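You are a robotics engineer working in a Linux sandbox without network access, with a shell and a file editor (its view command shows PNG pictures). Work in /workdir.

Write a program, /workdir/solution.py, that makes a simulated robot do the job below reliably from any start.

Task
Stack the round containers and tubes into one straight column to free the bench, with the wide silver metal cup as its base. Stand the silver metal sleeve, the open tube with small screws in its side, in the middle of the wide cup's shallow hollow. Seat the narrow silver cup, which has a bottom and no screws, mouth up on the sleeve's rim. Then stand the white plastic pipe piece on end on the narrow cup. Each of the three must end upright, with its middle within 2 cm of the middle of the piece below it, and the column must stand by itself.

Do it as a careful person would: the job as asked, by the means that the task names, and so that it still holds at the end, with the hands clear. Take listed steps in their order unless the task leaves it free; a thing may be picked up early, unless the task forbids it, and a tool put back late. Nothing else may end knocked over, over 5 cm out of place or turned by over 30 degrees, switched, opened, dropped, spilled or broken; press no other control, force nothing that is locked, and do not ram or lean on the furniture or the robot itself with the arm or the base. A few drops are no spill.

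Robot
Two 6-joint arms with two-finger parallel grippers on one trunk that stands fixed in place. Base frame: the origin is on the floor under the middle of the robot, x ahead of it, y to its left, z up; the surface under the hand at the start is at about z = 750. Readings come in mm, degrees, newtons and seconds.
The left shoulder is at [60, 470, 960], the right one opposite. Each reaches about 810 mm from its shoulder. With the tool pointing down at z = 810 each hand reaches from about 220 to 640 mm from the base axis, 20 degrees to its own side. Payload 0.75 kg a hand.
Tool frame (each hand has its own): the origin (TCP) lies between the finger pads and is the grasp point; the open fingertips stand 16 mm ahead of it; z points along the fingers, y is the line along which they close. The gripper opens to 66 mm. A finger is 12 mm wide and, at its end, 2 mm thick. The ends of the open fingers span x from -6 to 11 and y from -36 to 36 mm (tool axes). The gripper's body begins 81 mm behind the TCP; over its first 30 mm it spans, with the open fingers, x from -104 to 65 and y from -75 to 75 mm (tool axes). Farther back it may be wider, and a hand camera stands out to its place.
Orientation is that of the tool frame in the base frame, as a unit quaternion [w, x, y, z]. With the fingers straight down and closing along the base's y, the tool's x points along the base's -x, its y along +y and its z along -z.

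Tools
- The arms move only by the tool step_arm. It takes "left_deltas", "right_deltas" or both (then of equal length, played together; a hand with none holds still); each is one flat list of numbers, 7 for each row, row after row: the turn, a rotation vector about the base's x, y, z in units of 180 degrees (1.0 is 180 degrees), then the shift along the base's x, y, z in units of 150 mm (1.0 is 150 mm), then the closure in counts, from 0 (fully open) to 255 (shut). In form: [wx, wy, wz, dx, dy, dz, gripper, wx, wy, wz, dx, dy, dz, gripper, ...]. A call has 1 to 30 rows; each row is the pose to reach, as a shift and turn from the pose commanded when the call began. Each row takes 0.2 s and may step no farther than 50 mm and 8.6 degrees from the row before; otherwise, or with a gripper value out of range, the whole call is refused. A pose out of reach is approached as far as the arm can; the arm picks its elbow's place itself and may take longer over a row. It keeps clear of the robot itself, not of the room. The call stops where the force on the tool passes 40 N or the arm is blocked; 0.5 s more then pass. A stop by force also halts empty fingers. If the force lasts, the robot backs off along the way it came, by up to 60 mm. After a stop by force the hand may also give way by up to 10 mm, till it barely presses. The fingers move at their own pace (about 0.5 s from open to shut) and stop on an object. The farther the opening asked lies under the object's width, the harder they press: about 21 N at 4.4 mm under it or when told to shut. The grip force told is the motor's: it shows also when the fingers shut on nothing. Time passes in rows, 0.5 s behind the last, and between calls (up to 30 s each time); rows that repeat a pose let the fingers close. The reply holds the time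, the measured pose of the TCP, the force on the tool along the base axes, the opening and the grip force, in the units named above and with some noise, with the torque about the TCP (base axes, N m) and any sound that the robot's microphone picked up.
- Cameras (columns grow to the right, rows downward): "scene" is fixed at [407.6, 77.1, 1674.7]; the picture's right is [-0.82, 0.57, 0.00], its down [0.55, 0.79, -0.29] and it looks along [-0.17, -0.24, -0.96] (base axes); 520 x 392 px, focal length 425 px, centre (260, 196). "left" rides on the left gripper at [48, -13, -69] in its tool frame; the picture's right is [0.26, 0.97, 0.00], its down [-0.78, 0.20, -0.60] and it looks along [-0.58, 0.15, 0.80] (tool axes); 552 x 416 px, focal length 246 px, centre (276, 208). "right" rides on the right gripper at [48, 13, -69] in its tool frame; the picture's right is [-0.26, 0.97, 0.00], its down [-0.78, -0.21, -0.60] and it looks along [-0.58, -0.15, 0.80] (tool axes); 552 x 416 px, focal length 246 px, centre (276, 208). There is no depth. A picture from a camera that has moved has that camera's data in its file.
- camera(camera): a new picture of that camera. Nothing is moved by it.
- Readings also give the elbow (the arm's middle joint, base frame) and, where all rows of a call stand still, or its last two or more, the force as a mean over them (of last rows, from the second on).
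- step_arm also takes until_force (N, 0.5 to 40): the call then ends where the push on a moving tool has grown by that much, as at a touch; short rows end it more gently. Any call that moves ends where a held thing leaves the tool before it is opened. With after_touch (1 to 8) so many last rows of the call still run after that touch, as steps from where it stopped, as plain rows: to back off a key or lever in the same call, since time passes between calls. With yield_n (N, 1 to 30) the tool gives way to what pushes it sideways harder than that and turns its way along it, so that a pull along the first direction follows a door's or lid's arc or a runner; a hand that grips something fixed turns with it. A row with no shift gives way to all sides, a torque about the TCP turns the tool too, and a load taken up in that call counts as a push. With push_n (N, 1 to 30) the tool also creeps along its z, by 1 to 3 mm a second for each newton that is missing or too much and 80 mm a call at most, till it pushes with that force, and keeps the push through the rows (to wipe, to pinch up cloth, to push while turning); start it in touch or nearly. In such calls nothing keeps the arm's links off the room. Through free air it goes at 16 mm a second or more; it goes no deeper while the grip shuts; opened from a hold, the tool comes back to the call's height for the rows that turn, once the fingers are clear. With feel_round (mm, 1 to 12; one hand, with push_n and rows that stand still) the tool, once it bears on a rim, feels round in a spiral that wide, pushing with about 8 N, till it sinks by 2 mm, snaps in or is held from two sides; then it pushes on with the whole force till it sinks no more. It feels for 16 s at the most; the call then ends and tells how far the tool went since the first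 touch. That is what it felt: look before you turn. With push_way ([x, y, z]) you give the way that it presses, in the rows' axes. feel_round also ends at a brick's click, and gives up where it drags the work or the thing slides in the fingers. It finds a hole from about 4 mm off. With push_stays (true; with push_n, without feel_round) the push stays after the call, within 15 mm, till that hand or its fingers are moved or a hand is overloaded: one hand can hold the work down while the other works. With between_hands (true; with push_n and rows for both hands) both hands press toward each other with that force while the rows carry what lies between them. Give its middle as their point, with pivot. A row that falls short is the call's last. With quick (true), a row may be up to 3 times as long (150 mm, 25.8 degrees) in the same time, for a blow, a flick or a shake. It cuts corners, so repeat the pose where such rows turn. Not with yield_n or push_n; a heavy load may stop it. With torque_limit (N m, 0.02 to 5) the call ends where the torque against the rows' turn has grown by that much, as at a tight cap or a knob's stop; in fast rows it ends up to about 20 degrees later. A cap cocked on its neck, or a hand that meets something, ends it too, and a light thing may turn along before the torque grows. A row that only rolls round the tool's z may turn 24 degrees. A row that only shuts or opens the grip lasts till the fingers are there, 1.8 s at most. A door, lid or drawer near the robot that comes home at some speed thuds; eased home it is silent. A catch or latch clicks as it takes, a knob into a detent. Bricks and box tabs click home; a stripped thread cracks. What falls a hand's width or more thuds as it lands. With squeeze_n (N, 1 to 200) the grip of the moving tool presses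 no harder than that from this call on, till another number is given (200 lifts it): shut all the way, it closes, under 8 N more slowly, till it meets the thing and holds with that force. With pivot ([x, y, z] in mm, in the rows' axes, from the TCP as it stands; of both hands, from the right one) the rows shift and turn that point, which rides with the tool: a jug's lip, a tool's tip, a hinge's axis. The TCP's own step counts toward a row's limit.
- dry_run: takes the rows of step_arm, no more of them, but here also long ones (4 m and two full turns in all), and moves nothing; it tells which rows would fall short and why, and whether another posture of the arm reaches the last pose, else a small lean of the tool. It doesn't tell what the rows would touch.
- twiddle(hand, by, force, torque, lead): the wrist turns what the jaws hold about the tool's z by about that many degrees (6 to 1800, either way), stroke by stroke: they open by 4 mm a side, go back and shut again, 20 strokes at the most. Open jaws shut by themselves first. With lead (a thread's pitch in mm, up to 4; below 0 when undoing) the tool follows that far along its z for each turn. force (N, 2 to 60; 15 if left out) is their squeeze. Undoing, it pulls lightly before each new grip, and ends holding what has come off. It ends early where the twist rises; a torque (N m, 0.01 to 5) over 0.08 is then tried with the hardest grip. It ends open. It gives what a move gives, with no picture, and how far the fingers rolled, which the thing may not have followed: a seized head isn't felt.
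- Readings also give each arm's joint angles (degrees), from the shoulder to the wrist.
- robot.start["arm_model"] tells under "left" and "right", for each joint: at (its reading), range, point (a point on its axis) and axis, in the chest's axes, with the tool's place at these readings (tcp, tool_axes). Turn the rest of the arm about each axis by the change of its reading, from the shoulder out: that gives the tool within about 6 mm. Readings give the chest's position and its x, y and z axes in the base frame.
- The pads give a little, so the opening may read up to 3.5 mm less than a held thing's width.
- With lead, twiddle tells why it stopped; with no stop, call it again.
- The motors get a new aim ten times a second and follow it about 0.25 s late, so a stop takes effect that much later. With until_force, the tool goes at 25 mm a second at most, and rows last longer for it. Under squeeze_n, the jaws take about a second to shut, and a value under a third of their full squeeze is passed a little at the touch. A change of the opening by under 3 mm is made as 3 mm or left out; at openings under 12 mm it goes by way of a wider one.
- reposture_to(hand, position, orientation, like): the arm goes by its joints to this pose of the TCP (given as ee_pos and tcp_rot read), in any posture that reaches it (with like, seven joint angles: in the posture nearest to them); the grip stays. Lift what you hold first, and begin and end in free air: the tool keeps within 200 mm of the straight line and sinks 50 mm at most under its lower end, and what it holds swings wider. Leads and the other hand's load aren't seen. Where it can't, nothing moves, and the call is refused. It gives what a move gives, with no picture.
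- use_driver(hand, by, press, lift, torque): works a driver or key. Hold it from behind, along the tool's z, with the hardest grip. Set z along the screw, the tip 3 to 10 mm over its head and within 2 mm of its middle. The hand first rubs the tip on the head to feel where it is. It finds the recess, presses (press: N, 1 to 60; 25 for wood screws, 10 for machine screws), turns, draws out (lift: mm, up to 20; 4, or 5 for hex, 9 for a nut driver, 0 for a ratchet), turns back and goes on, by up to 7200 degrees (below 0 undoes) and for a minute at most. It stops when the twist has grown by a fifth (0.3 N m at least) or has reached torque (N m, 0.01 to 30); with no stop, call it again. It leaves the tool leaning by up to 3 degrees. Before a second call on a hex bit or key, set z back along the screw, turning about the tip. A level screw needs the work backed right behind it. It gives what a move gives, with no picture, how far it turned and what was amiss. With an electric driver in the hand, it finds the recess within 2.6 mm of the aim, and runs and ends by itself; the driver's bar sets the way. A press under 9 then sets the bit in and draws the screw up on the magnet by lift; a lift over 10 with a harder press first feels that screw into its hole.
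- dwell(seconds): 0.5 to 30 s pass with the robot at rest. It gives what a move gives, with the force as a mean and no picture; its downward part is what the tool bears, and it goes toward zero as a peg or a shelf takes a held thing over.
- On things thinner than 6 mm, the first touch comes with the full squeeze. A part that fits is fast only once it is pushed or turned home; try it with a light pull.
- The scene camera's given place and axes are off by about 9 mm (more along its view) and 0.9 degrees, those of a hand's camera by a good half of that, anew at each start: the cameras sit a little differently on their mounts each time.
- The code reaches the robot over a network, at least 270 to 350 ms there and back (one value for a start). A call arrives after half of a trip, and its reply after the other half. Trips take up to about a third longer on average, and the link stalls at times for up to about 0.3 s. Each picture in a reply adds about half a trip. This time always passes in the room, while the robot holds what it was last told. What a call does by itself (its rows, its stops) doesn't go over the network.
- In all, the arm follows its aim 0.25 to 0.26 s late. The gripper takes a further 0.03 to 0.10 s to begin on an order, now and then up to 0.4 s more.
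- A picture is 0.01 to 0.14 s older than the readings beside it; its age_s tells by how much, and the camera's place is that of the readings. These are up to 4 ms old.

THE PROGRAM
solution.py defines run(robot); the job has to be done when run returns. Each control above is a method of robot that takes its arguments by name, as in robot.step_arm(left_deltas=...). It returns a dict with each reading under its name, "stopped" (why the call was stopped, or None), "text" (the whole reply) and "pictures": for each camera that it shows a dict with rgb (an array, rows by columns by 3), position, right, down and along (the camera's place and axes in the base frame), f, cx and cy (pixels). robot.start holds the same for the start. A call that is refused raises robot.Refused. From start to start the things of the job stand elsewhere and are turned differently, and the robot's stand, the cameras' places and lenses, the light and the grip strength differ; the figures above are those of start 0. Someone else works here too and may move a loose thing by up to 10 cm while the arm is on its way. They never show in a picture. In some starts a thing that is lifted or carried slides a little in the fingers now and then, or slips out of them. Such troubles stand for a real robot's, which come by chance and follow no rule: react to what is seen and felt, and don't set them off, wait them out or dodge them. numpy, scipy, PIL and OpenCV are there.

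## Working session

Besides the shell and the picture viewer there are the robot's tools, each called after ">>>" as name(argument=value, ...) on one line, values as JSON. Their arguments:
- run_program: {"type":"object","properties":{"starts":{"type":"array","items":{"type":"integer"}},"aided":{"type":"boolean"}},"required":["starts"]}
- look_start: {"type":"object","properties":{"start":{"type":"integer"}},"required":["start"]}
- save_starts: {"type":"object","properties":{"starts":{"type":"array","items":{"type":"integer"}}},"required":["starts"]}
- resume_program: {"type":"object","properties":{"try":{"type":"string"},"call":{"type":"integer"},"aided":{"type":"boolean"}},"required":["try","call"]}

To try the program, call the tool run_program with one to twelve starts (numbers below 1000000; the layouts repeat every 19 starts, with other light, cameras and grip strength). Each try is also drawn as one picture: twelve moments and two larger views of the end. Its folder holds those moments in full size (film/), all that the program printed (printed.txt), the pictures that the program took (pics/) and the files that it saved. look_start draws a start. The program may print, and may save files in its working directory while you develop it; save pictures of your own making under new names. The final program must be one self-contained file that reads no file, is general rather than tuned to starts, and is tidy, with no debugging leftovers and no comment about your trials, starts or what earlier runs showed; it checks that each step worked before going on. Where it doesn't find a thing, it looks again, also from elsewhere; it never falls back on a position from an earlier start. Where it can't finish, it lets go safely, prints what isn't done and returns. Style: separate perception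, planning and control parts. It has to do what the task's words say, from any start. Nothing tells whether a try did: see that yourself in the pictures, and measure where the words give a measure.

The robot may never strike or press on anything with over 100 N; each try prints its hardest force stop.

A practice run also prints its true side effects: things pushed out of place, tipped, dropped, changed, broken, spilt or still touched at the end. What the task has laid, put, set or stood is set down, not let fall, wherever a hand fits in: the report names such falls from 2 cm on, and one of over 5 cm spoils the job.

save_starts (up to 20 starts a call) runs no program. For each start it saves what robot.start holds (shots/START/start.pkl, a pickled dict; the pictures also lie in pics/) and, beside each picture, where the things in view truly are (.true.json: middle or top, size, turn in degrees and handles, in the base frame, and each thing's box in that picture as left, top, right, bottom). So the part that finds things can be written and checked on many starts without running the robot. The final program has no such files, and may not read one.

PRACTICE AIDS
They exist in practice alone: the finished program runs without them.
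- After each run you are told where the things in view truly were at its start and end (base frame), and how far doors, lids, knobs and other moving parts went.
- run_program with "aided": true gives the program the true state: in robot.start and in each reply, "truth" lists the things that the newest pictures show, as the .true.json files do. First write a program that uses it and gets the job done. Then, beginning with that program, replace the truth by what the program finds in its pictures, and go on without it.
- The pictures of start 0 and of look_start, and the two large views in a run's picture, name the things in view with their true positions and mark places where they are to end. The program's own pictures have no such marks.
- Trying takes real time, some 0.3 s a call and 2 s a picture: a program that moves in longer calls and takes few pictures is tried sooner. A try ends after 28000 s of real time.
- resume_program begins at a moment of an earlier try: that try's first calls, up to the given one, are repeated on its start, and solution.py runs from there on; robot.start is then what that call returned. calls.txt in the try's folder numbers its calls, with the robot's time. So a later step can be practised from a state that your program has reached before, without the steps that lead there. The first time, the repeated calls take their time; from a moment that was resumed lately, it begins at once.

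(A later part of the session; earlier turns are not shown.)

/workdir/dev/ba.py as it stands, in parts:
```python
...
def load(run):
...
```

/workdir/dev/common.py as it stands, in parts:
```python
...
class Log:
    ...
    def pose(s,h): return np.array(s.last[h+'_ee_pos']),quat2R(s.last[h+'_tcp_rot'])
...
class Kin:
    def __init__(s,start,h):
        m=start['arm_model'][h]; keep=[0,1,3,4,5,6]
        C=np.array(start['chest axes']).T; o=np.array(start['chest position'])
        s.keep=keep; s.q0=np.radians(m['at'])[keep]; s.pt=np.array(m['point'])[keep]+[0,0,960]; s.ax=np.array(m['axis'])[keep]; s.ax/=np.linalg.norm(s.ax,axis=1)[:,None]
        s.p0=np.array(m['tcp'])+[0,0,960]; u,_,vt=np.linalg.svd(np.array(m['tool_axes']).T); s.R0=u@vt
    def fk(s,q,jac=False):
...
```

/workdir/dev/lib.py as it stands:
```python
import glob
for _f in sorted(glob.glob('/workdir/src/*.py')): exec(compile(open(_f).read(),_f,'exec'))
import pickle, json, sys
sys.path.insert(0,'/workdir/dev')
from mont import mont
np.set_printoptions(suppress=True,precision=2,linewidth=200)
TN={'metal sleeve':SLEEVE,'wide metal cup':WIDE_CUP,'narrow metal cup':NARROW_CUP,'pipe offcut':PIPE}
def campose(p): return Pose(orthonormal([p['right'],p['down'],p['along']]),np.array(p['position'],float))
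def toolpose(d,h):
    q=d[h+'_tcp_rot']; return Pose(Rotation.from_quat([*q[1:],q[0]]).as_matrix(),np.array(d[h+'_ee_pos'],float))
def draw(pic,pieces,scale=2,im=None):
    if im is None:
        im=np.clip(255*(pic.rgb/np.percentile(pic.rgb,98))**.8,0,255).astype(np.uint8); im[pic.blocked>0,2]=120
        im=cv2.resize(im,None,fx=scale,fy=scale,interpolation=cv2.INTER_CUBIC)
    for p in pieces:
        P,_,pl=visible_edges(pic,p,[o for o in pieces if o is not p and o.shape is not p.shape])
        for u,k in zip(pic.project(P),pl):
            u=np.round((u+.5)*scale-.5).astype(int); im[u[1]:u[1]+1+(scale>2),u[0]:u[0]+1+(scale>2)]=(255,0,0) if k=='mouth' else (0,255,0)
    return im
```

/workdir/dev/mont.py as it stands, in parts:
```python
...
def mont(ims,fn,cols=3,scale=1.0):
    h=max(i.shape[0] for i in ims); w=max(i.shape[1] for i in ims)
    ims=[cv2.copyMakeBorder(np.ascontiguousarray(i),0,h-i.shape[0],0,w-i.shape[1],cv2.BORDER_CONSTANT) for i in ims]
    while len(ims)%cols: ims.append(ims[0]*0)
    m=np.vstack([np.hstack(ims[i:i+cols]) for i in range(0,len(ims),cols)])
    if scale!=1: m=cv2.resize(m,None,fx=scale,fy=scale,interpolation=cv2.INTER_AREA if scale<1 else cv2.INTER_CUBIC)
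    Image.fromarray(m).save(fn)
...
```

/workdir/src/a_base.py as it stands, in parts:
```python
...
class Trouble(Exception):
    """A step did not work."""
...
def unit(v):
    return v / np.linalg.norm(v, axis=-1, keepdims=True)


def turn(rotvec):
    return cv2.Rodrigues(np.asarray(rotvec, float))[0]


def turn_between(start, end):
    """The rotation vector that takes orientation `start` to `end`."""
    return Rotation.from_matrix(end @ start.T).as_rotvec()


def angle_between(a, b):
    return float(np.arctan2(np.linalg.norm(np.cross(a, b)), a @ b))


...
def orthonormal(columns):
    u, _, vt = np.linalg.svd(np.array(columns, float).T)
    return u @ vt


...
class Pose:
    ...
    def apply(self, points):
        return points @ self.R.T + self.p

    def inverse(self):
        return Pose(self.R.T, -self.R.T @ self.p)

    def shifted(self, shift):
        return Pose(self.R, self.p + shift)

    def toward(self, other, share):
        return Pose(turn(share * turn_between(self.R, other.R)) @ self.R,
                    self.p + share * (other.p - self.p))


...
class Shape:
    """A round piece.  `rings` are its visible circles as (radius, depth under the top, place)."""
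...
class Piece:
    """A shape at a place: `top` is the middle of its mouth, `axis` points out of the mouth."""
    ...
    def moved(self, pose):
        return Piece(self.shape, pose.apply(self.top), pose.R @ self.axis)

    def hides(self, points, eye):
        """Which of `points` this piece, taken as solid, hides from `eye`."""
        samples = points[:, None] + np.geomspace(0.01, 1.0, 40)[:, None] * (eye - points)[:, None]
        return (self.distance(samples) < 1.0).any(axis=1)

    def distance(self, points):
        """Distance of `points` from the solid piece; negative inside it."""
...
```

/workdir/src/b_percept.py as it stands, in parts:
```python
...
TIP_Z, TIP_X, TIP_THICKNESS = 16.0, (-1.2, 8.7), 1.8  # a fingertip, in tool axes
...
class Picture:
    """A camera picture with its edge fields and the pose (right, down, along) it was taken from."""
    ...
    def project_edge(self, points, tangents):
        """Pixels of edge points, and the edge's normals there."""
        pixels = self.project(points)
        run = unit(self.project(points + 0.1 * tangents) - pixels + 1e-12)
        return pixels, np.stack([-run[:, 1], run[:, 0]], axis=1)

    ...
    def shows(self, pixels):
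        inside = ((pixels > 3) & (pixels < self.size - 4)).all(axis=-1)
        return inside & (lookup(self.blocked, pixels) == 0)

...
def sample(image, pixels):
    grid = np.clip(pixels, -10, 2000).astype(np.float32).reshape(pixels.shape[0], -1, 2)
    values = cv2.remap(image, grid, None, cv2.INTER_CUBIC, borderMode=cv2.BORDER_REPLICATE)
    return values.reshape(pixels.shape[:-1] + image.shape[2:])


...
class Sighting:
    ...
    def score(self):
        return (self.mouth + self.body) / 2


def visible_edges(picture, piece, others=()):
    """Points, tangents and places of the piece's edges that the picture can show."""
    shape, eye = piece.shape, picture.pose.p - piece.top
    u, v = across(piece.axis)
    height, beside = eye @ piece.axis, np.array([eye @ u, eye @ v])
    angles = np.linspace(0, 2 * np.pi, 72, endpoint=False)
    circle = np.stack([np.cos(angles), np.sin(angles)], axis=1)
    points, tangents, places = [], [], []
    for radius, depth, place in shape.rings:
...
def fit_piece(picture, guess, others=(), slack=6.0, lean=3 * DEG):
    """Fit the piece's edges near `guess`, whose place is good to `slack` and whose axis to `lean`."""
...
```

```bash
cd /workdir; cat dev/mont.py; cat dev/t_det2.py; cat > dev/v1.py <<'E'
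exec(open('/workdir/dev/lib.py').read())
ims=[]
for r in ('002_start0','003_start8'):
    log=pickle.load(open(f'/workdir/runs/{r}/log.pkl','rb'))
    st=log[0][2]
    sl=[t for t in st['truth'] if t['name']=='metal sleeve']
    for n,k,o in log:
        if n=='camera' and k['camera']!='scene':
            p=o['pictures'][k['camera']]
            t=[t for t in o['truth'] if t['name']=='metal sleeve']
            if not t: continue
            c=np.array(t[0]['centre']); d=np.linalg.norm(c-p['position'])
            if d<260: ims.append(p['rgb']); print(r,k,d, p['position'],p['right'])
mont(ims[:9],'/workdir/dev/m.png',3,0.9)
E
python dev/v1.py
```

```text
import sys, glob, numpy as np, cv2
from PIL import Image
def mont(ims,fn,cols=3,scale=1.0):
    h=max(i.shape[0] for i in ims); w=max(i.shape[1] for i in ims)
    ims=[cv2.copyMakeBorder(np.ascontiguousarray(i),0,h-i.shape[0],0,w-i.shape[1],cv2.BORDER_CONSTANT) for i in ims]
    while len(ims)%cols: ims.append(ims[0]*0)
    m=np.vstack([np.hstack(ims[i:i+cols]) for i in range(0,len(ims),cols)])
    if scale!=1: m=cv2.resize(m,None,fx=scale,fy=scale,interpolation=cv2.INTER_AREA if scale<1 else cv2.INTER_CUBIC)
    Image.fromarray(m).save(fn)
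if __name__=='__main__':
    mont([np.array(Image.open(f).convert('RGB')) for f in sys.argv[4:]],sys.argv[1],int(sys.argv[2]),float(sys.argv[3]))
from lib import *
rows=sum((pickle.load(open(f'det{i}.pkl','rb')) for i in (0,30)),[])
q=np.array([r['q'] for r in rows if r['k']=='mount']); print('mount q',np.sort(q)[:16],np.median(q))
print([ (r['s'],r['cam'][0],r['name'][:3]) for r in rows if r['k']=='miss' and r['cam']=='scene'])
pc=lambda a:np.nanpercentile(a,[2,10,50,90,98])
for cams in (('scene',),('left','right')):
  print(cams)
  for true in [s.name for s in COLUMN]+[None]:
    for sh in COLUMN:
        F=[r['fits'][sh.name] for r in rows if r['k']=='spot' and r['cam'] in cams and r['true']==true and sh.name in r['fits'] and r['fits'][sh.name][2]>.6]
        if len(F)>3: print(f'{str(true):11s} as {sh.name:11s}',len(F),'mouth',pc([f[0] for f in F]),'body',pc([f[1] for f in F]),'dz',pc([f[3] for f in F]).round())
        if len(F)>3 and (true==sh.name or true is None and sh in (WIDE_CUP,SLEEVE)): print('        rim',pc([np.median(f[5].mean(1)) for f in F]),'in',pc([np.median(f[6].mean(1)) for f in F]),'in15',pc([np.percentile(f[6].mean(1),15) for f in F]),'rimblue',pc([np.median(f[5][:,2]-f[5][:,0]) for f in F]),'inblue',pc([np.median(f[6][:,2]-f[6][:,0]) for f in F]))
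002_start0 {'camera': 'right'} 216.3840336069184 [ 305.5 -325.2  991.4] [-0.24  0.97  0.01]
002_start0 {'camera': 'right'} 183.28559681546176 [ 329.2 -311.1  962.6] [-0.25  0.96 -0.09]
002_start0 {'camera': 'right'} 153.4021186294375 [ 304.6 -323.4  925.7] [-0.24  0.97  0.  ]
002_start0 {'camera': 'right'} 155.30556976489927 [ 332.6 -357.9  927.5] [-0.9   0.44 -0.  ]
002_start0 {'camera': 'right'} 156.11800024340565 [ 253.7 -351.7  893.5] [-0.27  0.95  0.13]
002_start0 {'camera': 'right'} 185.38826823723232 [ 222.5 -370.   897.6] [-0.31  0.94  0.18]
002_start0 {'camera': 'right'} 259.2204081471982 [ 277.2 -112.3  928.7] [-0.67  0.74 -0.  ]
002_start0 {'camera': 'right'} 238.0336320774861 [ 317.  -130.   931.1] [-1.   -0.04  0.  ]
002_start0 {'camera': 'right'} 218.06744369575208 [ 244.4 -162.   896.5] [-0.7   0.71  0.13]
002_start0 {'camera': 'right'} 212.01551829995842 [ 226.3 -193.7  903. ] [-0.71  0.68  0.19]
003_start8 {'camera': 'left'} 257.2269037250964 [339.2 159.  902.2] [ 0.17  0.99 -0.02]
003_start8 {'camera': 'left'} 248.4435147070658 [371.4  72.9 988.1] [ 0.58  0.81 -0.  ]
003_start8 {'camera': 'left'} 191.1809613952184 [356.2  66.6 918.4] [ 0.27  0.96 -0.02]
003_start8 {'camera': 'left'} 224.18592730142538 [380.5  97.2 936.8] [ 0.82  0.56 -0.08]
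003_start8 {'camera': 'left'} 226.56873129361875 [370.7  79.9 955.7] [ 0.59  0.81 -0.01]
003_start8 {'camera': 'left'} 229.66910980800185 [332.7 119.  911.1] [ 0.61  0.78 -0.14]
003_start8 {'camera': 'left'} 250.03685728308142 [ 335.5   -9.3 1020.7] [ 0.7   0.71 -0.09]
003_start8 {'camera': 'left'} 188.579373209267 [335.5 -12.8 956.7] [ 0.7   0.71 -0.09]
003_start8 {'camera': 'left'} 124.73095044935722 [313.4 -23.3 877.6] [ 0.44  0.89 -0.09]
003_start8 {'camera': 'left'} 150.60285521861792 [354.5   5.6 911.9] [ 0.9   0.4  -0.16]
003_start8 {'camera': 'left'} 152.25301310647353 [335.1  -8.4 915.1] [ 0.71  0.69 -0.09]
003_start8 {'camera': 'left'} 156.25968769967514 [314.2  21.3 893.6] [ 0.72  0.68 -0.14]
003_start8 {'camera': 'left'} 212.36317948269655 [297.   48.4 940.4] [ 0.74  0.65 -0.18]
003_start8 {'camera': 'left'} 230.47006313185236 [200.6  -1.3 910. ] [ 0.58  0.82 -0.02]
003_start8 {'camera': 'left'} 222.55361151866305 [234.9  20.1 926.3] [ 0.96  0.26 -0.07]
003_start8 {'camera': 'left'} 240.57620414330262 [221.1   4.7 947.1] [ 0.82  0.57 -0.02]
003_start8 {'camera': 'left'} 250.81022706420882 [198.7  56.8 903.8] [ 0.84  0.53 -0.13]
003_start8 {'camera': 'right'} 243.7749166751986 [ 364.7   -7.6 1017.6] [-0.66  0.75  0.09]
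003_start8 {'camera': 'right'} 176.6096260117211 [361.6  -5.2 946.4] [-0.66  0.74  0.08]
003_start8 {'camera': 'right'} 130.61404978025908 [378.1 -25.9 905.9] [-0.88  0.45  0.14]
003_start8 {'camera': 'right'} 169.75544173899112 [344.9  10.7 929.1] [-0.38  0.92  0.1 ]
003_start8 {'camera': 'right'} 148.92964782070763 [357.2  -7.2 916.6] [-0.66  0.74  0.12]
003_start8 {'camera': 'right'} 131.8711871486717 [340.1 -37.8 903.6] [-0.68  0.72  0.14]
003_start8 {'camera': 'right'} 178.9578162584691 [323.3 -64.5 950.4] [-0.7   0.69  0.18]
003_start8 {'camera': 'right'} 198.6792641419834 [339.3 -96.  972.6] [-0.6  0.8  0. ]
003_start8 {'camera': 'right'} 140.5475720174489 [ 349.1 -120.   905.9] [-0.84  0.54  0.05]
003_start8 {'camera': 'right'} 153.0730871185396 [321.7 -87.2 920.2] [-0.29  0.96  0.01]
003_start8 {'camera': 'right'} 168.4594313180476 [334.9 -98.1 939.4] [-0.6   0.8   0.05]
003_start8 {'camera': 'right'} 160.80839530323038 [ 303.1 -143.3  897.2] [-0.62  0.77  0.14]
003_start8 {'camera': 'right'} 210.341888362732 [ 284.3 -168.1  936.1] [-0.65  0.74  0.18]
003_start8 {'camera': 'right'} 256.52448226241484 [216.2 -80.4 976.9] [-0.78  0.62  0.  ]
003_start8 {'camera': 'right'} 203.92645733204895 [ 230.  -101.6  912.8] [-0.95  0.31  0.04]
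003_start8 {'camera': 'right'} 234.57887799203064 [196.2 -77.  924.9] [-0.52  0.85  0.01]
003_start8 {'camera': 'right'} 232.095045186234 [213.1 -84.7 939.9] [-0.78  0.62  0.05]
003_start8 {'camera': 'right'} 235.7604080417236 [ 193.4 -135.5  904.6] [-0.8   0.58  0.14]
```

View /workdir/dev/m.png

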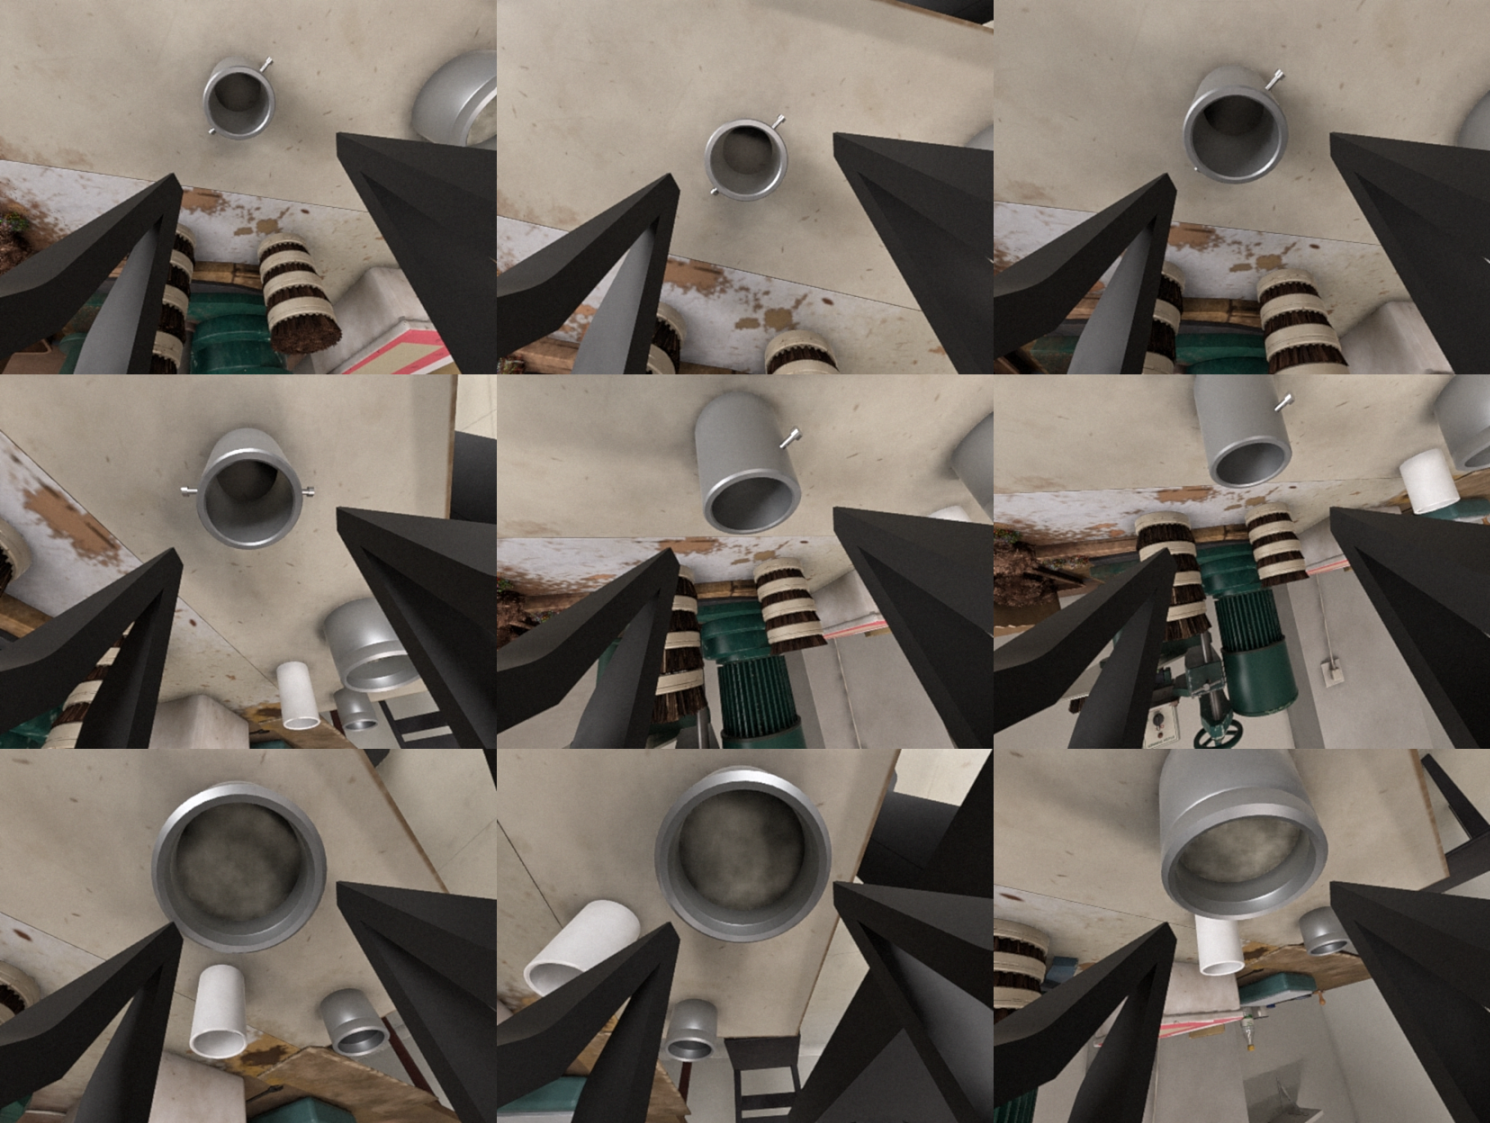

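```bash
cd /workdir; cat > src/c_estimate.py <<'E'
# ======================================================================================
# Estimation
# ======================================================================================

TIP = np.array([3.7, 0.0, TIP_Z])  # midway between the fingertips, in tool axes


class Chain:
    """The kinematics of one arm's six joints."""

    def __init__(self, model, chest):
        self.moving = [index for index, (low, high) in enumerate(model["range"]) if high > low]
        self.home = np.radians(model["at"])[self.moving]
        self.limits = np.radians(model["range"])[self.moving]
        self.home_points = chest.apply(np.array(model["point"])[self.moving])
        self.home_axes = unit(np.array(model["axis"])[self.moving]) @ chest.R.T
        self.home_tool = chest @ Pose(orthonormal(model["tool_axes"]), np.array(model["tcp"]))
        self.shoulder, elbow, self.home_wrist = self.home_points[[1, 2, 4]]
        self.wrist = self.home_tool.inverse().apply(self.home_wrist)  # in tool axes
        self.span = np.linalg.norm(elbow - self.shoulder) + np.linalg.norm(self.home_wrist - elbow)

    def frames(self, joints):
        """The tool's pose, and a point and the axis of each joint."""
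        link, points, axes = Pose(np.eye(3), np.zeros(3)), [], []
        for point, axis, angle in zip(self.home_points, self.home_axes, joints - self.home):
            points.append(link.apply(point))
            axes.append(link.R @ axis)
            rotation = turn(angle * axis)
            link = link @ Pose(rotation, point - rotation @ point)
        return link @ self.home_tool, np.array(points), np.array(axes)

    def tool(self, joints):
        return self.frames(joints)[0]

    def solve(self, goal, joints):
        """The joint angles near `joints` that put the tool at `goal`, or None."""
        scale = np.array([1.0] * 3 + [200.0] * 3)
        for _ in range(40):
            tool, points, axes = self.frames(joints)
            error = scale * np.r_[goal.p - tool.p, turn_between(tool.R, goal.R)]
            if np.abs(error).max() < 0.01:
                return joints
            rates = scale * np.hstack([np.cross(axes, tool.p - points), axes])
            step = np.linalg.solve(rates @ rates.T + np.eye(6), rates @ error)
            joints = joints + step * min(1.0, 0.4 / np.abs(step).max())
        return None


class Estimate:
    """A Kalman filter over the errors of the joint readings, the turn of the hand cameras on their
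    mounts, the height of the bench and the places of the standing pieces."""

    JOINT_ERROR = np.array([1.2, 1.5, 1.5, 2.5, 2.5, 2.5]) * DEG
    JOINT_DRIFT = 0.12 * DEG  # how much these errors change in a move of 100 mm
    BENCH = 18

    def __init__(self, chains):
        self.chains = chains
        self.mounts = {}
        self.levels = {}  # for each piece whose place is known, the height of its top over the bench
        self.last_seen_from = {}
        self.state = np.zeros(27)
        self.state[self.BENCH] = BENCH_Z
        self.covariance = np.diag(np.r_[np.tile(np.r_[self.JOINT_ERROR, [0.35 * DEG] * 3], 2), 2.0, np.ones(8)] ** 2)

    @staticmethod
    def hand_slots(hand):
        return 9 * HANDS.index(hand) + np.arange(9)

    @staticmethod
    def piece_slots(shape):
        return 19 + 2 * COLUMN.index(shape) + np.arange(2)

    @property
    def bench(self):
        return self.state[self.BENCH]

    def joint_errors(self, hand):
        return self.state[self.hand_slots(hand)[:6]]

    def tool(self, hand, joints):
        return self.chains[hand].tool(joints + self.joint_errors(hand))

    def mount(self, hand):
        rotation = turn(self.state[self.hand_slots(hand)[6:]])
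        return Pose(rotation, TIP - rotation @ TIP) @ self.mounts[hand]

    def camera(self, hand, joints):
        return self.tool(hand, joints) @ self.mount(hand)

    def piece(self, shape):
        if shape not in self.levels:
            return None
        return Piece(shape, np.r_[self.state[self.piece_slots(shape)], self.bench + self.levels[shape]], UP)

    def pieces(self, but=None):
        return [self.piece(shape) for shape in self.levels if shape is not but]

    def put(self, shape, place, level, spread):
        """Take the piece to stand within about `spread` of `place`, whatever was known of it."""
        slots = self.piece_slots(shape)
        self.levels[shape] = level
        self.state[slots] = place[:2]
        self.covariance[slots, :] = self.covariance[:, slots] = 0
        self.covariance[slots, slots] = spread ** 2

    def forget(self, shape):
        self.levels.pop(shape, None)

    def note_move(self, hand, joints):
        travel = np.linalg.norm(joints - self.last_seen_from.get(hand, joints)) * 400
        self.last_seen_from[hand] = joints
        slots = self.hand_slots(hand)[:6]
        self.covariance[slots, slots] += self.JOINT_DRIFT ** 2 * min(travel / 100 + 0.03, 2.0) / 4

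    def rates(self, hand, joints, shape):
        """How the piece's top and lean, as this hand's camera sees them, change with the state."""
        tool, points, axes = self.chains[hand].frames(joints + self.joint_errors(hand))
        points, axes = np.vstack([points, np.tile(tool.apply(TIP), (3, 1))]), np.vstack([axes, tool.R.T])
        rates = np.zeros((5, len(self.state)))
        rates[:, self.hand_slots(hand)] = -np.hstack([np.cross(axes, self.piece(shape).top - points), axes[:, :2]]).T
        rates[[0, 1, 2], [*self.piece_slots(shape), self.BENCH]] = 1
        return rates

    def doubt(self, hand, joints, shape):
        """How far off, and how much leaning, the piece may appear to this hand's camera."""
        rates = self.rates(hand, joints, shape)
        spread = np.sqrt(np.diag(rates @ self.covariance @ rates.T))
        return 2.5 * spread[:3].max(), 2.5 * spread[3:].max()

    def absorb(self, hand, joints, picture, sighting, limit=25.0):
        """Learn from a sighting, unless it is too far from what is expected."""
        shape = sighting.piece.shape
        noise = sighting.noise(picture)
        in_camera = sighting.piece.moved(picture.pose.inverse())
        before = self.state.copy()
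        for _ in range(3):
            seen = in_camera.moved(self.camera(hand, joints))
            rates = self.rates(hand, joints, shape)
            error = np.r_[seen.top - self.piece(shape).top, np.cross(UP, seen.axis)[:2]] + rates @ (self.state - before)
            weight = np.linalg.inv(rates @ self.covariance @ rates.T + noise)
            gain = self.covariance @ rates.T @ weight
            self.state = before + gain @ error
        self.last = (error, error @ weight @ error)  # DEV
        if error @ weight @ error > limit:
            self.state = before
            return False
        self.covariance -= gain @ rates @ self.covariance
        self.covariance = (self.covariance + self.covariance.T) / 2
        return True


E
python - <<'E'
import re
p='/workdir/src/b_percept.py'
s=open(p).read()
s=s.replace('''        return (self.mouth + self.body) / 2

''','''        return (self.mouth + self.body) / 2

    def noise(self, picture):
        """Covariance of the errors of the top's place and of the lean about x and y."""
        view = self.piece.top - picture.pose.p
        noise = np.linalg.inv(self.information[:5, :5] + np.diag([1e-3] * 3 + [1.0] * 2))
        noise[:3, :3] += (0.15 ** 2 + view @ view * (0.25 / picture.f) ** 2) * np.eye(3) + 0.006 ** 2 * np.outer(view, view)
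        noise[3:, 3:] += (0.4 * DEG) ** 2 * np.eye(2)
        return noise

''',1)
s=s.rstrip('\n')+'''


def screw_evidence(picture, sleeve, others):
    """For each heading of the screws' line, in steps of 3 degrees, how much the picture speaks for it."""
    headings = np.arange(0, 360, 3) * DEG
    out = np.stack([np.cos(headings), np.sin(headings), 0 * headings], axis=1)[:, None]
    points = sleeve.top - SCREW_DEPTH * UP + np.linspace(sleeve.shape.radius + 4, SCREW_REACH - 1, 8)[:, None] * out
    flat = points.reshape(-1, 3)
    pixels, normals = picture.project_edge(flat, np.broadcast_to(out, points.shape).reshape(-1, 3))
    shown = picture.shows(pixels)
    for piece in (sleeve, *others):
        shown &= ~piece.hides(flat, picture.pose.p)
    steps = np.linspace(-3, 3, 9)[:, None] * picture.f / np.linalg.norm(sleeve.top - picture.pose.p)
    slopes = (sample(picture.slope, pixels[:, None] + steps * normals[:, None]) * normals[:, None]).sum(-1)
    ridge = np.maximum(np.minimum(slopes.max(axis=1), -slopes.min(axis=1)), 0)
    evidence = ((ridge / (ridge + 2 * picture.grain) - 0.25) * shown).reshape(2, 60, -1)
    return evidence.sum(axis=(0, 2))


'''
open(p,'w').write(s)
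E
cat > dev/t_screw.py <<'E'
exec(open('/workdir/dev/lib.py').read())
st,views=pickle.load(open('/workdir/runs/003_start8/true.pkl','rb'))
print(type(views[0]), views[0].keys() if isinstance(views[0],dict) else len(views[0]))
for r in ('002_start0','003_start8'):
    log=pickle.load(open(f'/workdir/runs/{r}/log.pkl','rb'))
    st=log[0][2]
    for n,k,o in log:
        if n=='camera' and k['camera']!='scene':
            h=k['camera'];p=o['pictures'][h]
            t=[t for t in o['truth'] if t['name']=='metal sleeve']
            if not t: continue
            c=np.array(t[0]['centre']); d=np.linalg.norm(c-p['position'])
            if d>260: continue
            pic=Picture(p,campose(p))
            s=fit_piece(pic,Piece(SLEEVE,c+[0,0,31],UP),(),30,6*DEG)
            if s is None or s.score<.6: print('nofit'); continue
            e=screw_evidence(pic,s.piece,())
            b=e.argmax(); far=np.abs((np.arange(60)-b+30)%60-30)>5
            print(r,h,round(d),'score %.2f'%s.score,'true',(t[0]['yaw']+90)%180,'found',b*3,'peak %.1f second %.1f'%(e.max(),e[far].max()))
E
python dev/t_screw.py
```

```text
<class 'dict'> dict_keys(['cam', 'pic', 'rd', 'R', 't', 'g', 'kp', 'Rt', 'tt', 'Rw', 'tw'])
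002_start0 right 216 score 0.76 true 152.0 found 153 peak 3.5 second -1.5
nofit
002_start0 right 153 score 0.78 true 152.0 found 153 peak 2.3 second -1.0
002_start0 right 155 score 0.75 true 152.0 found 153 peak 5.7 second -1.0
002_start0 right 156 score 0.82 true 152.0 found 159 peak 2.4 second -0.9
002_start0 right 185 score 0.82 true 152.0 found 159 peak 2.4 second -0.8
nofit
nofit
nofit
nofit
nofit
nofit
nofit
nofit
nofit
nofit
003_start8 left 250 score 0.80 true 138.0 found 138 peak 0.7 second -0.2
nofit
nofit
003_start8 left 151 score 0.61 true 138.0 found 57 peak 0.0 second 0.0
nofit
003_start8 left 156 score 0.65 true 138.0 found 135 peak 2.8 second 1.3
003_start8 left 212 score 0.90 true 138.0 found 36 peak 1.1 second 0.0
003_start8 left 230 score 0.86 true 138.0 found 138 peak 3.0 second 0.5
nofit
nofit
nofit
nofit
nofit
nofit
nofit
nofit
nofit
nofit
003_start8 right 199 score 0.91 true 138.0 found 132 peak 5.1 second -0.5
nofit
nofit
003_start8 right 168 score 0.64 true 138.0 found 132 peak 4.5 second 0.5
003_start8 right 161 score 0.68 true 138.0 found 132 peak 7.0 second 1.6
003_start8 right 210 score 1.01 true 138.0 found 141 peak 2.4 second 0.0
nofit
nofit
nofit
nofit
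nofit
```

```bash
cd /workdir; cat > src/d_plan.py <<'E'
# ======================================================================================
# Planning
# ======================================================================================

GRIP_DEPTH = 23.0   # of the fingertips under a piece's top
STAND_OFF = 85.0    # along the fingers, for the first close look at a piece
CARRY_GAP = 14.0    # between a carried piece and what it passes over


def hand_pose(point, heading, tilt):
    """The pose with the fingertips at `point`, the fingers leaning by `tilt` to point toward `heading`."""
    rotation = turn(heading * UP) @ turn([0, -tilt, 0]) @ np.diag([-1.0, 1.0, -1.0])
    return Pose(rotation, point - rotation @ TIP)


def backed_off(pose, distance):
    return pose.shifted(-distance * pose.R[:, 2])


def raised_to(pose, level):
    return pose.shifted(max(level - pose.apply(TIP)[2], 0) * UP)


def bearing(chain, point):
    return float(np.arctan2(*(point - chain.shoulder)[1::-1]))


def hand_outline(camera):
    """Points on the open hand, in tool axes."""
    fingers = [(x + lean * back, side * (y + flare * back), TIP_Z - back)
               for back in range(0, 81, 16) for x, lean in ((-6, -0.2), (11, 0.2)) for side in (-1, 1)
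               for y, flare in ((33, 0.1), (36, 0.42))]
    body = [(x, y, z) for x in np.linspace(-104, 65, 8) for y in np.linspace(-75, 75, 7) for z in (-81, -111)]
    wrist = [(x, y, z) for x in (-50, 0, 50) for y in (-50, 0, 50) for z in (-150, -200, -240)]
    lens = camera + [(x, y, z) for x in (-18, 18) for y in (-22, 0, 22) for z in (-20, 5)]
    return np.vstack([fingers, body, wrist, lens])


class Planner:
    def __init__(self, estimate):
        self.estimate = estimate

    def joints_for(self, hand, pose, near=None):
        """The joint readings at which the tool truly is at `pose`, or None."""
        chain, errors = self.estimate.chains[hand], self.estimate.joint_errors(hand)
        if np.linalg.norm(pose.apply(chain.wrist) - chain.shoulder) > 0.99 * chain.span:
            return None
        joints = chain.solve(pose, chain.home if near is None else near + errors)
        return None if joints is None else joints - errors

    def strain(self, hand, poses, obstacles):
        """How awkward these poses are: near the arm's limits or near other pieces; infinite if one is impossible."""
        chain = self.estimate.chains[hand]
        outline = hand_outline(self.estimate.mount(hand).p)
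        stretch = max(np.linalg.norm(pose.apply(chain.wrist) - chain.shoulder) for pose in poses) / chain.span
        room = min([piece.distance(pose.apply(outline)).min() for pose in poses for piece in obstacles], default=99)
        room = min(room, min(pose.apply(outline)[:, 2].min() for pose in poses) - self.estimate.bench + 10)
        if stretch > 0.985 or room < 3:
            return np.inf
        joints, bend = None, np.inf
        for pose in poses:
            joints = self.joints_for(hand, pose, joints)
            if joints is None or abs(joints[3]) > 100 * DEG or np.abs(joints[:, None] - chain.limits).min() < 6 * DEG \
                    or (joints < chain.limits[:, 0]).any() or (joints > chain.limits[:, 1]).any():
                return np.inf
            bend = min(bend, joints[4])
        if bend < 12 * DEG:
            return np.inf
        return (max(stretch - 0.93, 0) / 0.03) ** 2 + (max(30 - room, 0) / 10) ** 2 + (max(30 - bend / DEG, 0) / 10) ** 2

    def best_heading(self, hand, point, tilt, level, obstacles, screws=None):
        """The cost and heading of the best way to hold the fingertips at `point` and to rise from there to `level`."""
        best = (np.inf, None)
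        straight = bearing(self.estimate.chains[hand], point)
        for swing in sorted(np.arange(-100, 101, 10) * DEG, key=abs):
            heading = straight + swing
            cost = (swing / (50 * DEG)) ** 2 + 0.5 * (heading / (90 * DEG)) ** 2
            if screws is not None:
                off_screws = np.arcsin(abs(np.cos(heading - screws)))  # of the line along which the fingers close
                cost += np.inf if off_screws < 33 * DEG else (max(55 * DEG - off_screws, 0) / (20 * DEG)) ** 2
            if cost < best[0]:
                pose = hand_pose(point, heading, tilt)
                back = backed_off(pose, STAND_OFF)
                cost += self.strain(hand, [pose, pose.toward(back, 0.5), back, raised_to(pose, level)], obstacles)
                best = min(best, (cost, heading), key=lambda option: option[0])
        return best

    def transfer(self, piece, seat, screws=None):
        """The best way to take `piece` and to stand it with its foot at `seat`."""
        others = self.estimate.pieces(but=piece.shape)
        grip = piece.shape.height - GRIP_DEPTH
        level = max(other.top[2] for other in others) + CARRY_GAP + grip
        best = (np.inf, None)
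        for tilt in sorted(np.arange(5, 51, 5) * DEG, key=lambda tilt: abs(tilt - 16 * DEG)):
            for hand in HANDS:
                cost = ((tilt - 16 * DEG) / (14 * DEG)) ** 2
                if cost >= best[0]:
                    continue
                pick_cost, pick = self.best_heading(hand, piece.foot + grip * UP, tilt, level, others, screws)
                if cost + pick_cost >= best[0]:
                    continue
                beside = [other for other in others if np.linalg.norm((other.top - seat)[:2]) > 25]
                place_cost, place = self.best_heading(hand, seat + grip * UP, tilt, level, beside)
                if cost + pick_cost + place_cost < best[0]:
                    best = (cost + pick_cost + place_cost, Transfer(hand, tilt, pick, place, level))
        self.cost = best[0]  # DEV
        if best[1] is None:
            raise Trouble(f"no hand can take the {piece.shape.name} and reach the column with it")
        return best[1]


@dataclass(frozen=True)
class Transfer:
    hand: str
    tilt: float
    pick_heading: float
    place_heading: float
    level: float  # of the fingertips on the way

    def pick_pose(self, piece):
        return hand_pose(piece.top - GRIP_DEPTH * UP, self.pick_heading, self.tilt)

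    def place_pose(self, held, seat):
        """The pose that stands `held`, given in tool axes, upright with its foot at `seat`."""
        rotation = hand_pose(seat, self.place_heading, self.tilt).R
        axis = rotation @ held.axis
        rotation = turn(np.cross(axis, UP) / np.sinc(angle_between(axis, UP) / np.pi)) @ rotation
        return Pose(rotation, seat - rotation @ held.foot)


E
cat > dev/t_plan.py <<'E'
exec(open('/workdir/dev/lib.py').read())
import time
def truth(s):
    T={}
    for c in ('scene','left','right'):
        for t in json.load(open(f'/workdir/shots/{s}/pics/000_{c}.true.json'))['things']:
            T[(t['name'],tuple(t['centre']))]=t
    return list(T.values())
for s in range(19):
    for s2 in (s,s+19,s+38):
        T=truth(s2)
        if len({t['name'] for t in T}&set(TN))==4: break
    st=pickle.load(open(f'/workdir/shots/{s2}/start.pkl','rb'))
    chest=Pose(orthonormal(st['chest axes']),np.array(st['chest position']))
    E=Estimate({h:Chain(st['arm_model'][h],chest) for h in HANDS})
    for h in HANDS: E.mounts[h]=toolpose(st,h).inverse()@campose(st['pictures'][h])
    clutter=[Piece(Shape('b',t['size'][2],t['size'][0]/2,0,0,()),np.array(t['centre'])+[0,0,t['size'][2]/2],UP) for t in T if 'brush' in t['name']]
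    for t in T:
        if t['name'] in TN: E.put(TN[t['name']],t['centre'],TN[t['name']].height,1)
        if t['name']=='metal sleeve': scr=(t['yaw']+90)*DEG
    P=Planner(E); line=f'{s:2d} W{E.piece(WIDE_CUP).top[:2]} '
    t0=time.time()
    for base,sh in zip(COLUMN,COLUMN[1:]):
        b=E.piece(base); seat=b.top-(0 if base is SLEEVE else base.floor)*UP
        pc=E.piece(sh)
        try:
            tr=P.transfer(pc,seat,scr if sh is SLEEVE else None)
            pk=tr.pick_pose(pc); pl=tr.place_pose(pc.moved(pk.inverse()),seat)
            o=hand_outline(E.mount(tr.hand).p)
            cl=min(c.distance(p.apply(o)).min() for c in clutter for p in (pk,pl))
            line+=f'| {tr.hand[0]} t{tr.tilt/DEG:.0f} h{tr.pick_heading/DEG:4.0f},{tr.place_heading/DEG:4.0f} c{P.cost:4.1f} cl{cl:4.0f} '
        except Trouble: line+='| FAIL '
        E.put(sh,seat,seat[2]+sh.height-750,1)
    print(line,'%.1fs'%(time.time()-t0))
E
export OMP_NUM_THREADS=1 OPENBLAS_NUM_THREADS=1; python dev/t_plan.py
```

```text
 0 W[314. -79.] | r t10 h   8,  47 c 0.6 cl 100 | l t15 h -36, -65 c 0.6 cl 182 | l t25 h -42, -55 c 0.8 cl 145  0.4s
 1 W[401. -62.] | r t15 h  60,  40 c 1.0 cl  78 | l t25 h -59, -47 c 1.1 cl 135 | r t30 h  65,  40 c 1.8 cl 125  0.4s
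 2 W[471.  69.] | l t35 h -67, -24 c 2.7 cl 140 | l t15 h -29, -34 c 0.2 cl 147 | l t15 h -48, -44 c 0.3 cl 177  0.4s
 3 W[422. -20.] | r t15 h  88,  41 c 1.3 cl  93 | l t15 h -38, -54 c 0.9 cl 134 | l t25 h -17, -44 c 0.9 cl 150  0.4s
 4 W[289. -33.] | r t10 h  34,  52 c 0.5 cl  85 | l t15 h -34, -56 c 0.4 cl 201 | l t15 h -40, -56 c 0.4 cl 133  0.3s
 5 W[ 327. -122.] | r t15 h  34,  42 c 0.2 cl  27 | l t25 h -40, -66 c 1.3 cl 195 | r t10 h  37,  42 c 1.3 cl 110  0.5s
 6 W[480. -50.] | r t15 h  28,  35 c 0.2 cl  47 | l t35 h-114, -41 c 5.5 cl 158 | r t30 h  58,  35 c 1.6 cl 130  0.6s
 7 W[336. -51.] | r t10 h  38,  47 c 0.5 cl  96 | l t15 h -52, -52 c 0.4 cl 163 | l t20 h -21, -52 c 0.7 cl 197  0.4s
 8 W[249. -40.] | l t20 h -69, -60 c 0.8 cl  41 | l t15 h -34, -60 c 0.4 cl 166 | l t15 h -40, -60 c 0.4 cl  97  0.3s
 9 W[497. -16.] | r t20 h  67,  46 c 1.2 cl  78 | l t30 h  -9, -38 c 1.9 cl 163 | r t30 h  22,  36 c 1.5 cl 139  0.7s
10 W[454.  35.] | r t25 h  -7,  52 c 1.5 cl 122 | l t15 h -34, -38 c 0.4 cl 166 | l t20 h -51, -38 c 0.4 cl 164  0.5s
11 W[490. -73.] | r t15 h  30,  33 c 0.2 cl  27 | r t25 h  57,  33 c 0.8 cl 129 | r t20 h  39,  33 c 0.3 cl 140  0.3s
12 W[336. -17.] | r t15 h  75,  49 c 1.2 cl 107 | l t20 h -47, -50 c 0.5 cl  87 | l t20 h -61, -50 c 0.7 cl 211  0.4s
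13 W[ 382. -120.] | r t10 h  36,  37 c 0.5 cl 113 | r t20 h  76,  37 c 1.6 cl 148 | r t20 h  19,  37 c 1.2 cl 157  0.6s
14 W[340. -55.] | r t15 h  60,  46 c 1.0 cl  19 | l t15 h -40, -52 c 0.3 cl 212 | l t20 h -36, -52 c 0.5 cl 218  0.2s
15 W[447. -95.] | r t10 h  48,  34 c 0.5 cl  61 | l t35 h -74, -56 c 3.2 cl 105 | r t20 h  53,  34 c 0.4 cl  91  0.5s
16 W[456. -99.] | r t15 h  50,  33 c 0.3 cl  51 | l t35 h -90, -55 c 5.7 cl  66 | l t40 h  -8, -55 c 5.1 cl  74  0.8s
17 W[447. -27.] | l t25 h -54, -42 c 0.8 cl 133 | l t20 h -83, -52 c 2.2 cl 158 | l t30 h  -5, -42 c 1.8 cl 161  0.6s
18 W[300. -28.] | r t15 h  44,  51 c 0.5 cl  88 | l t10 h -37, -54 c 0.6 cl 150 | l t15 h -41, -54 c 0.4 cl 186  0.3s
```

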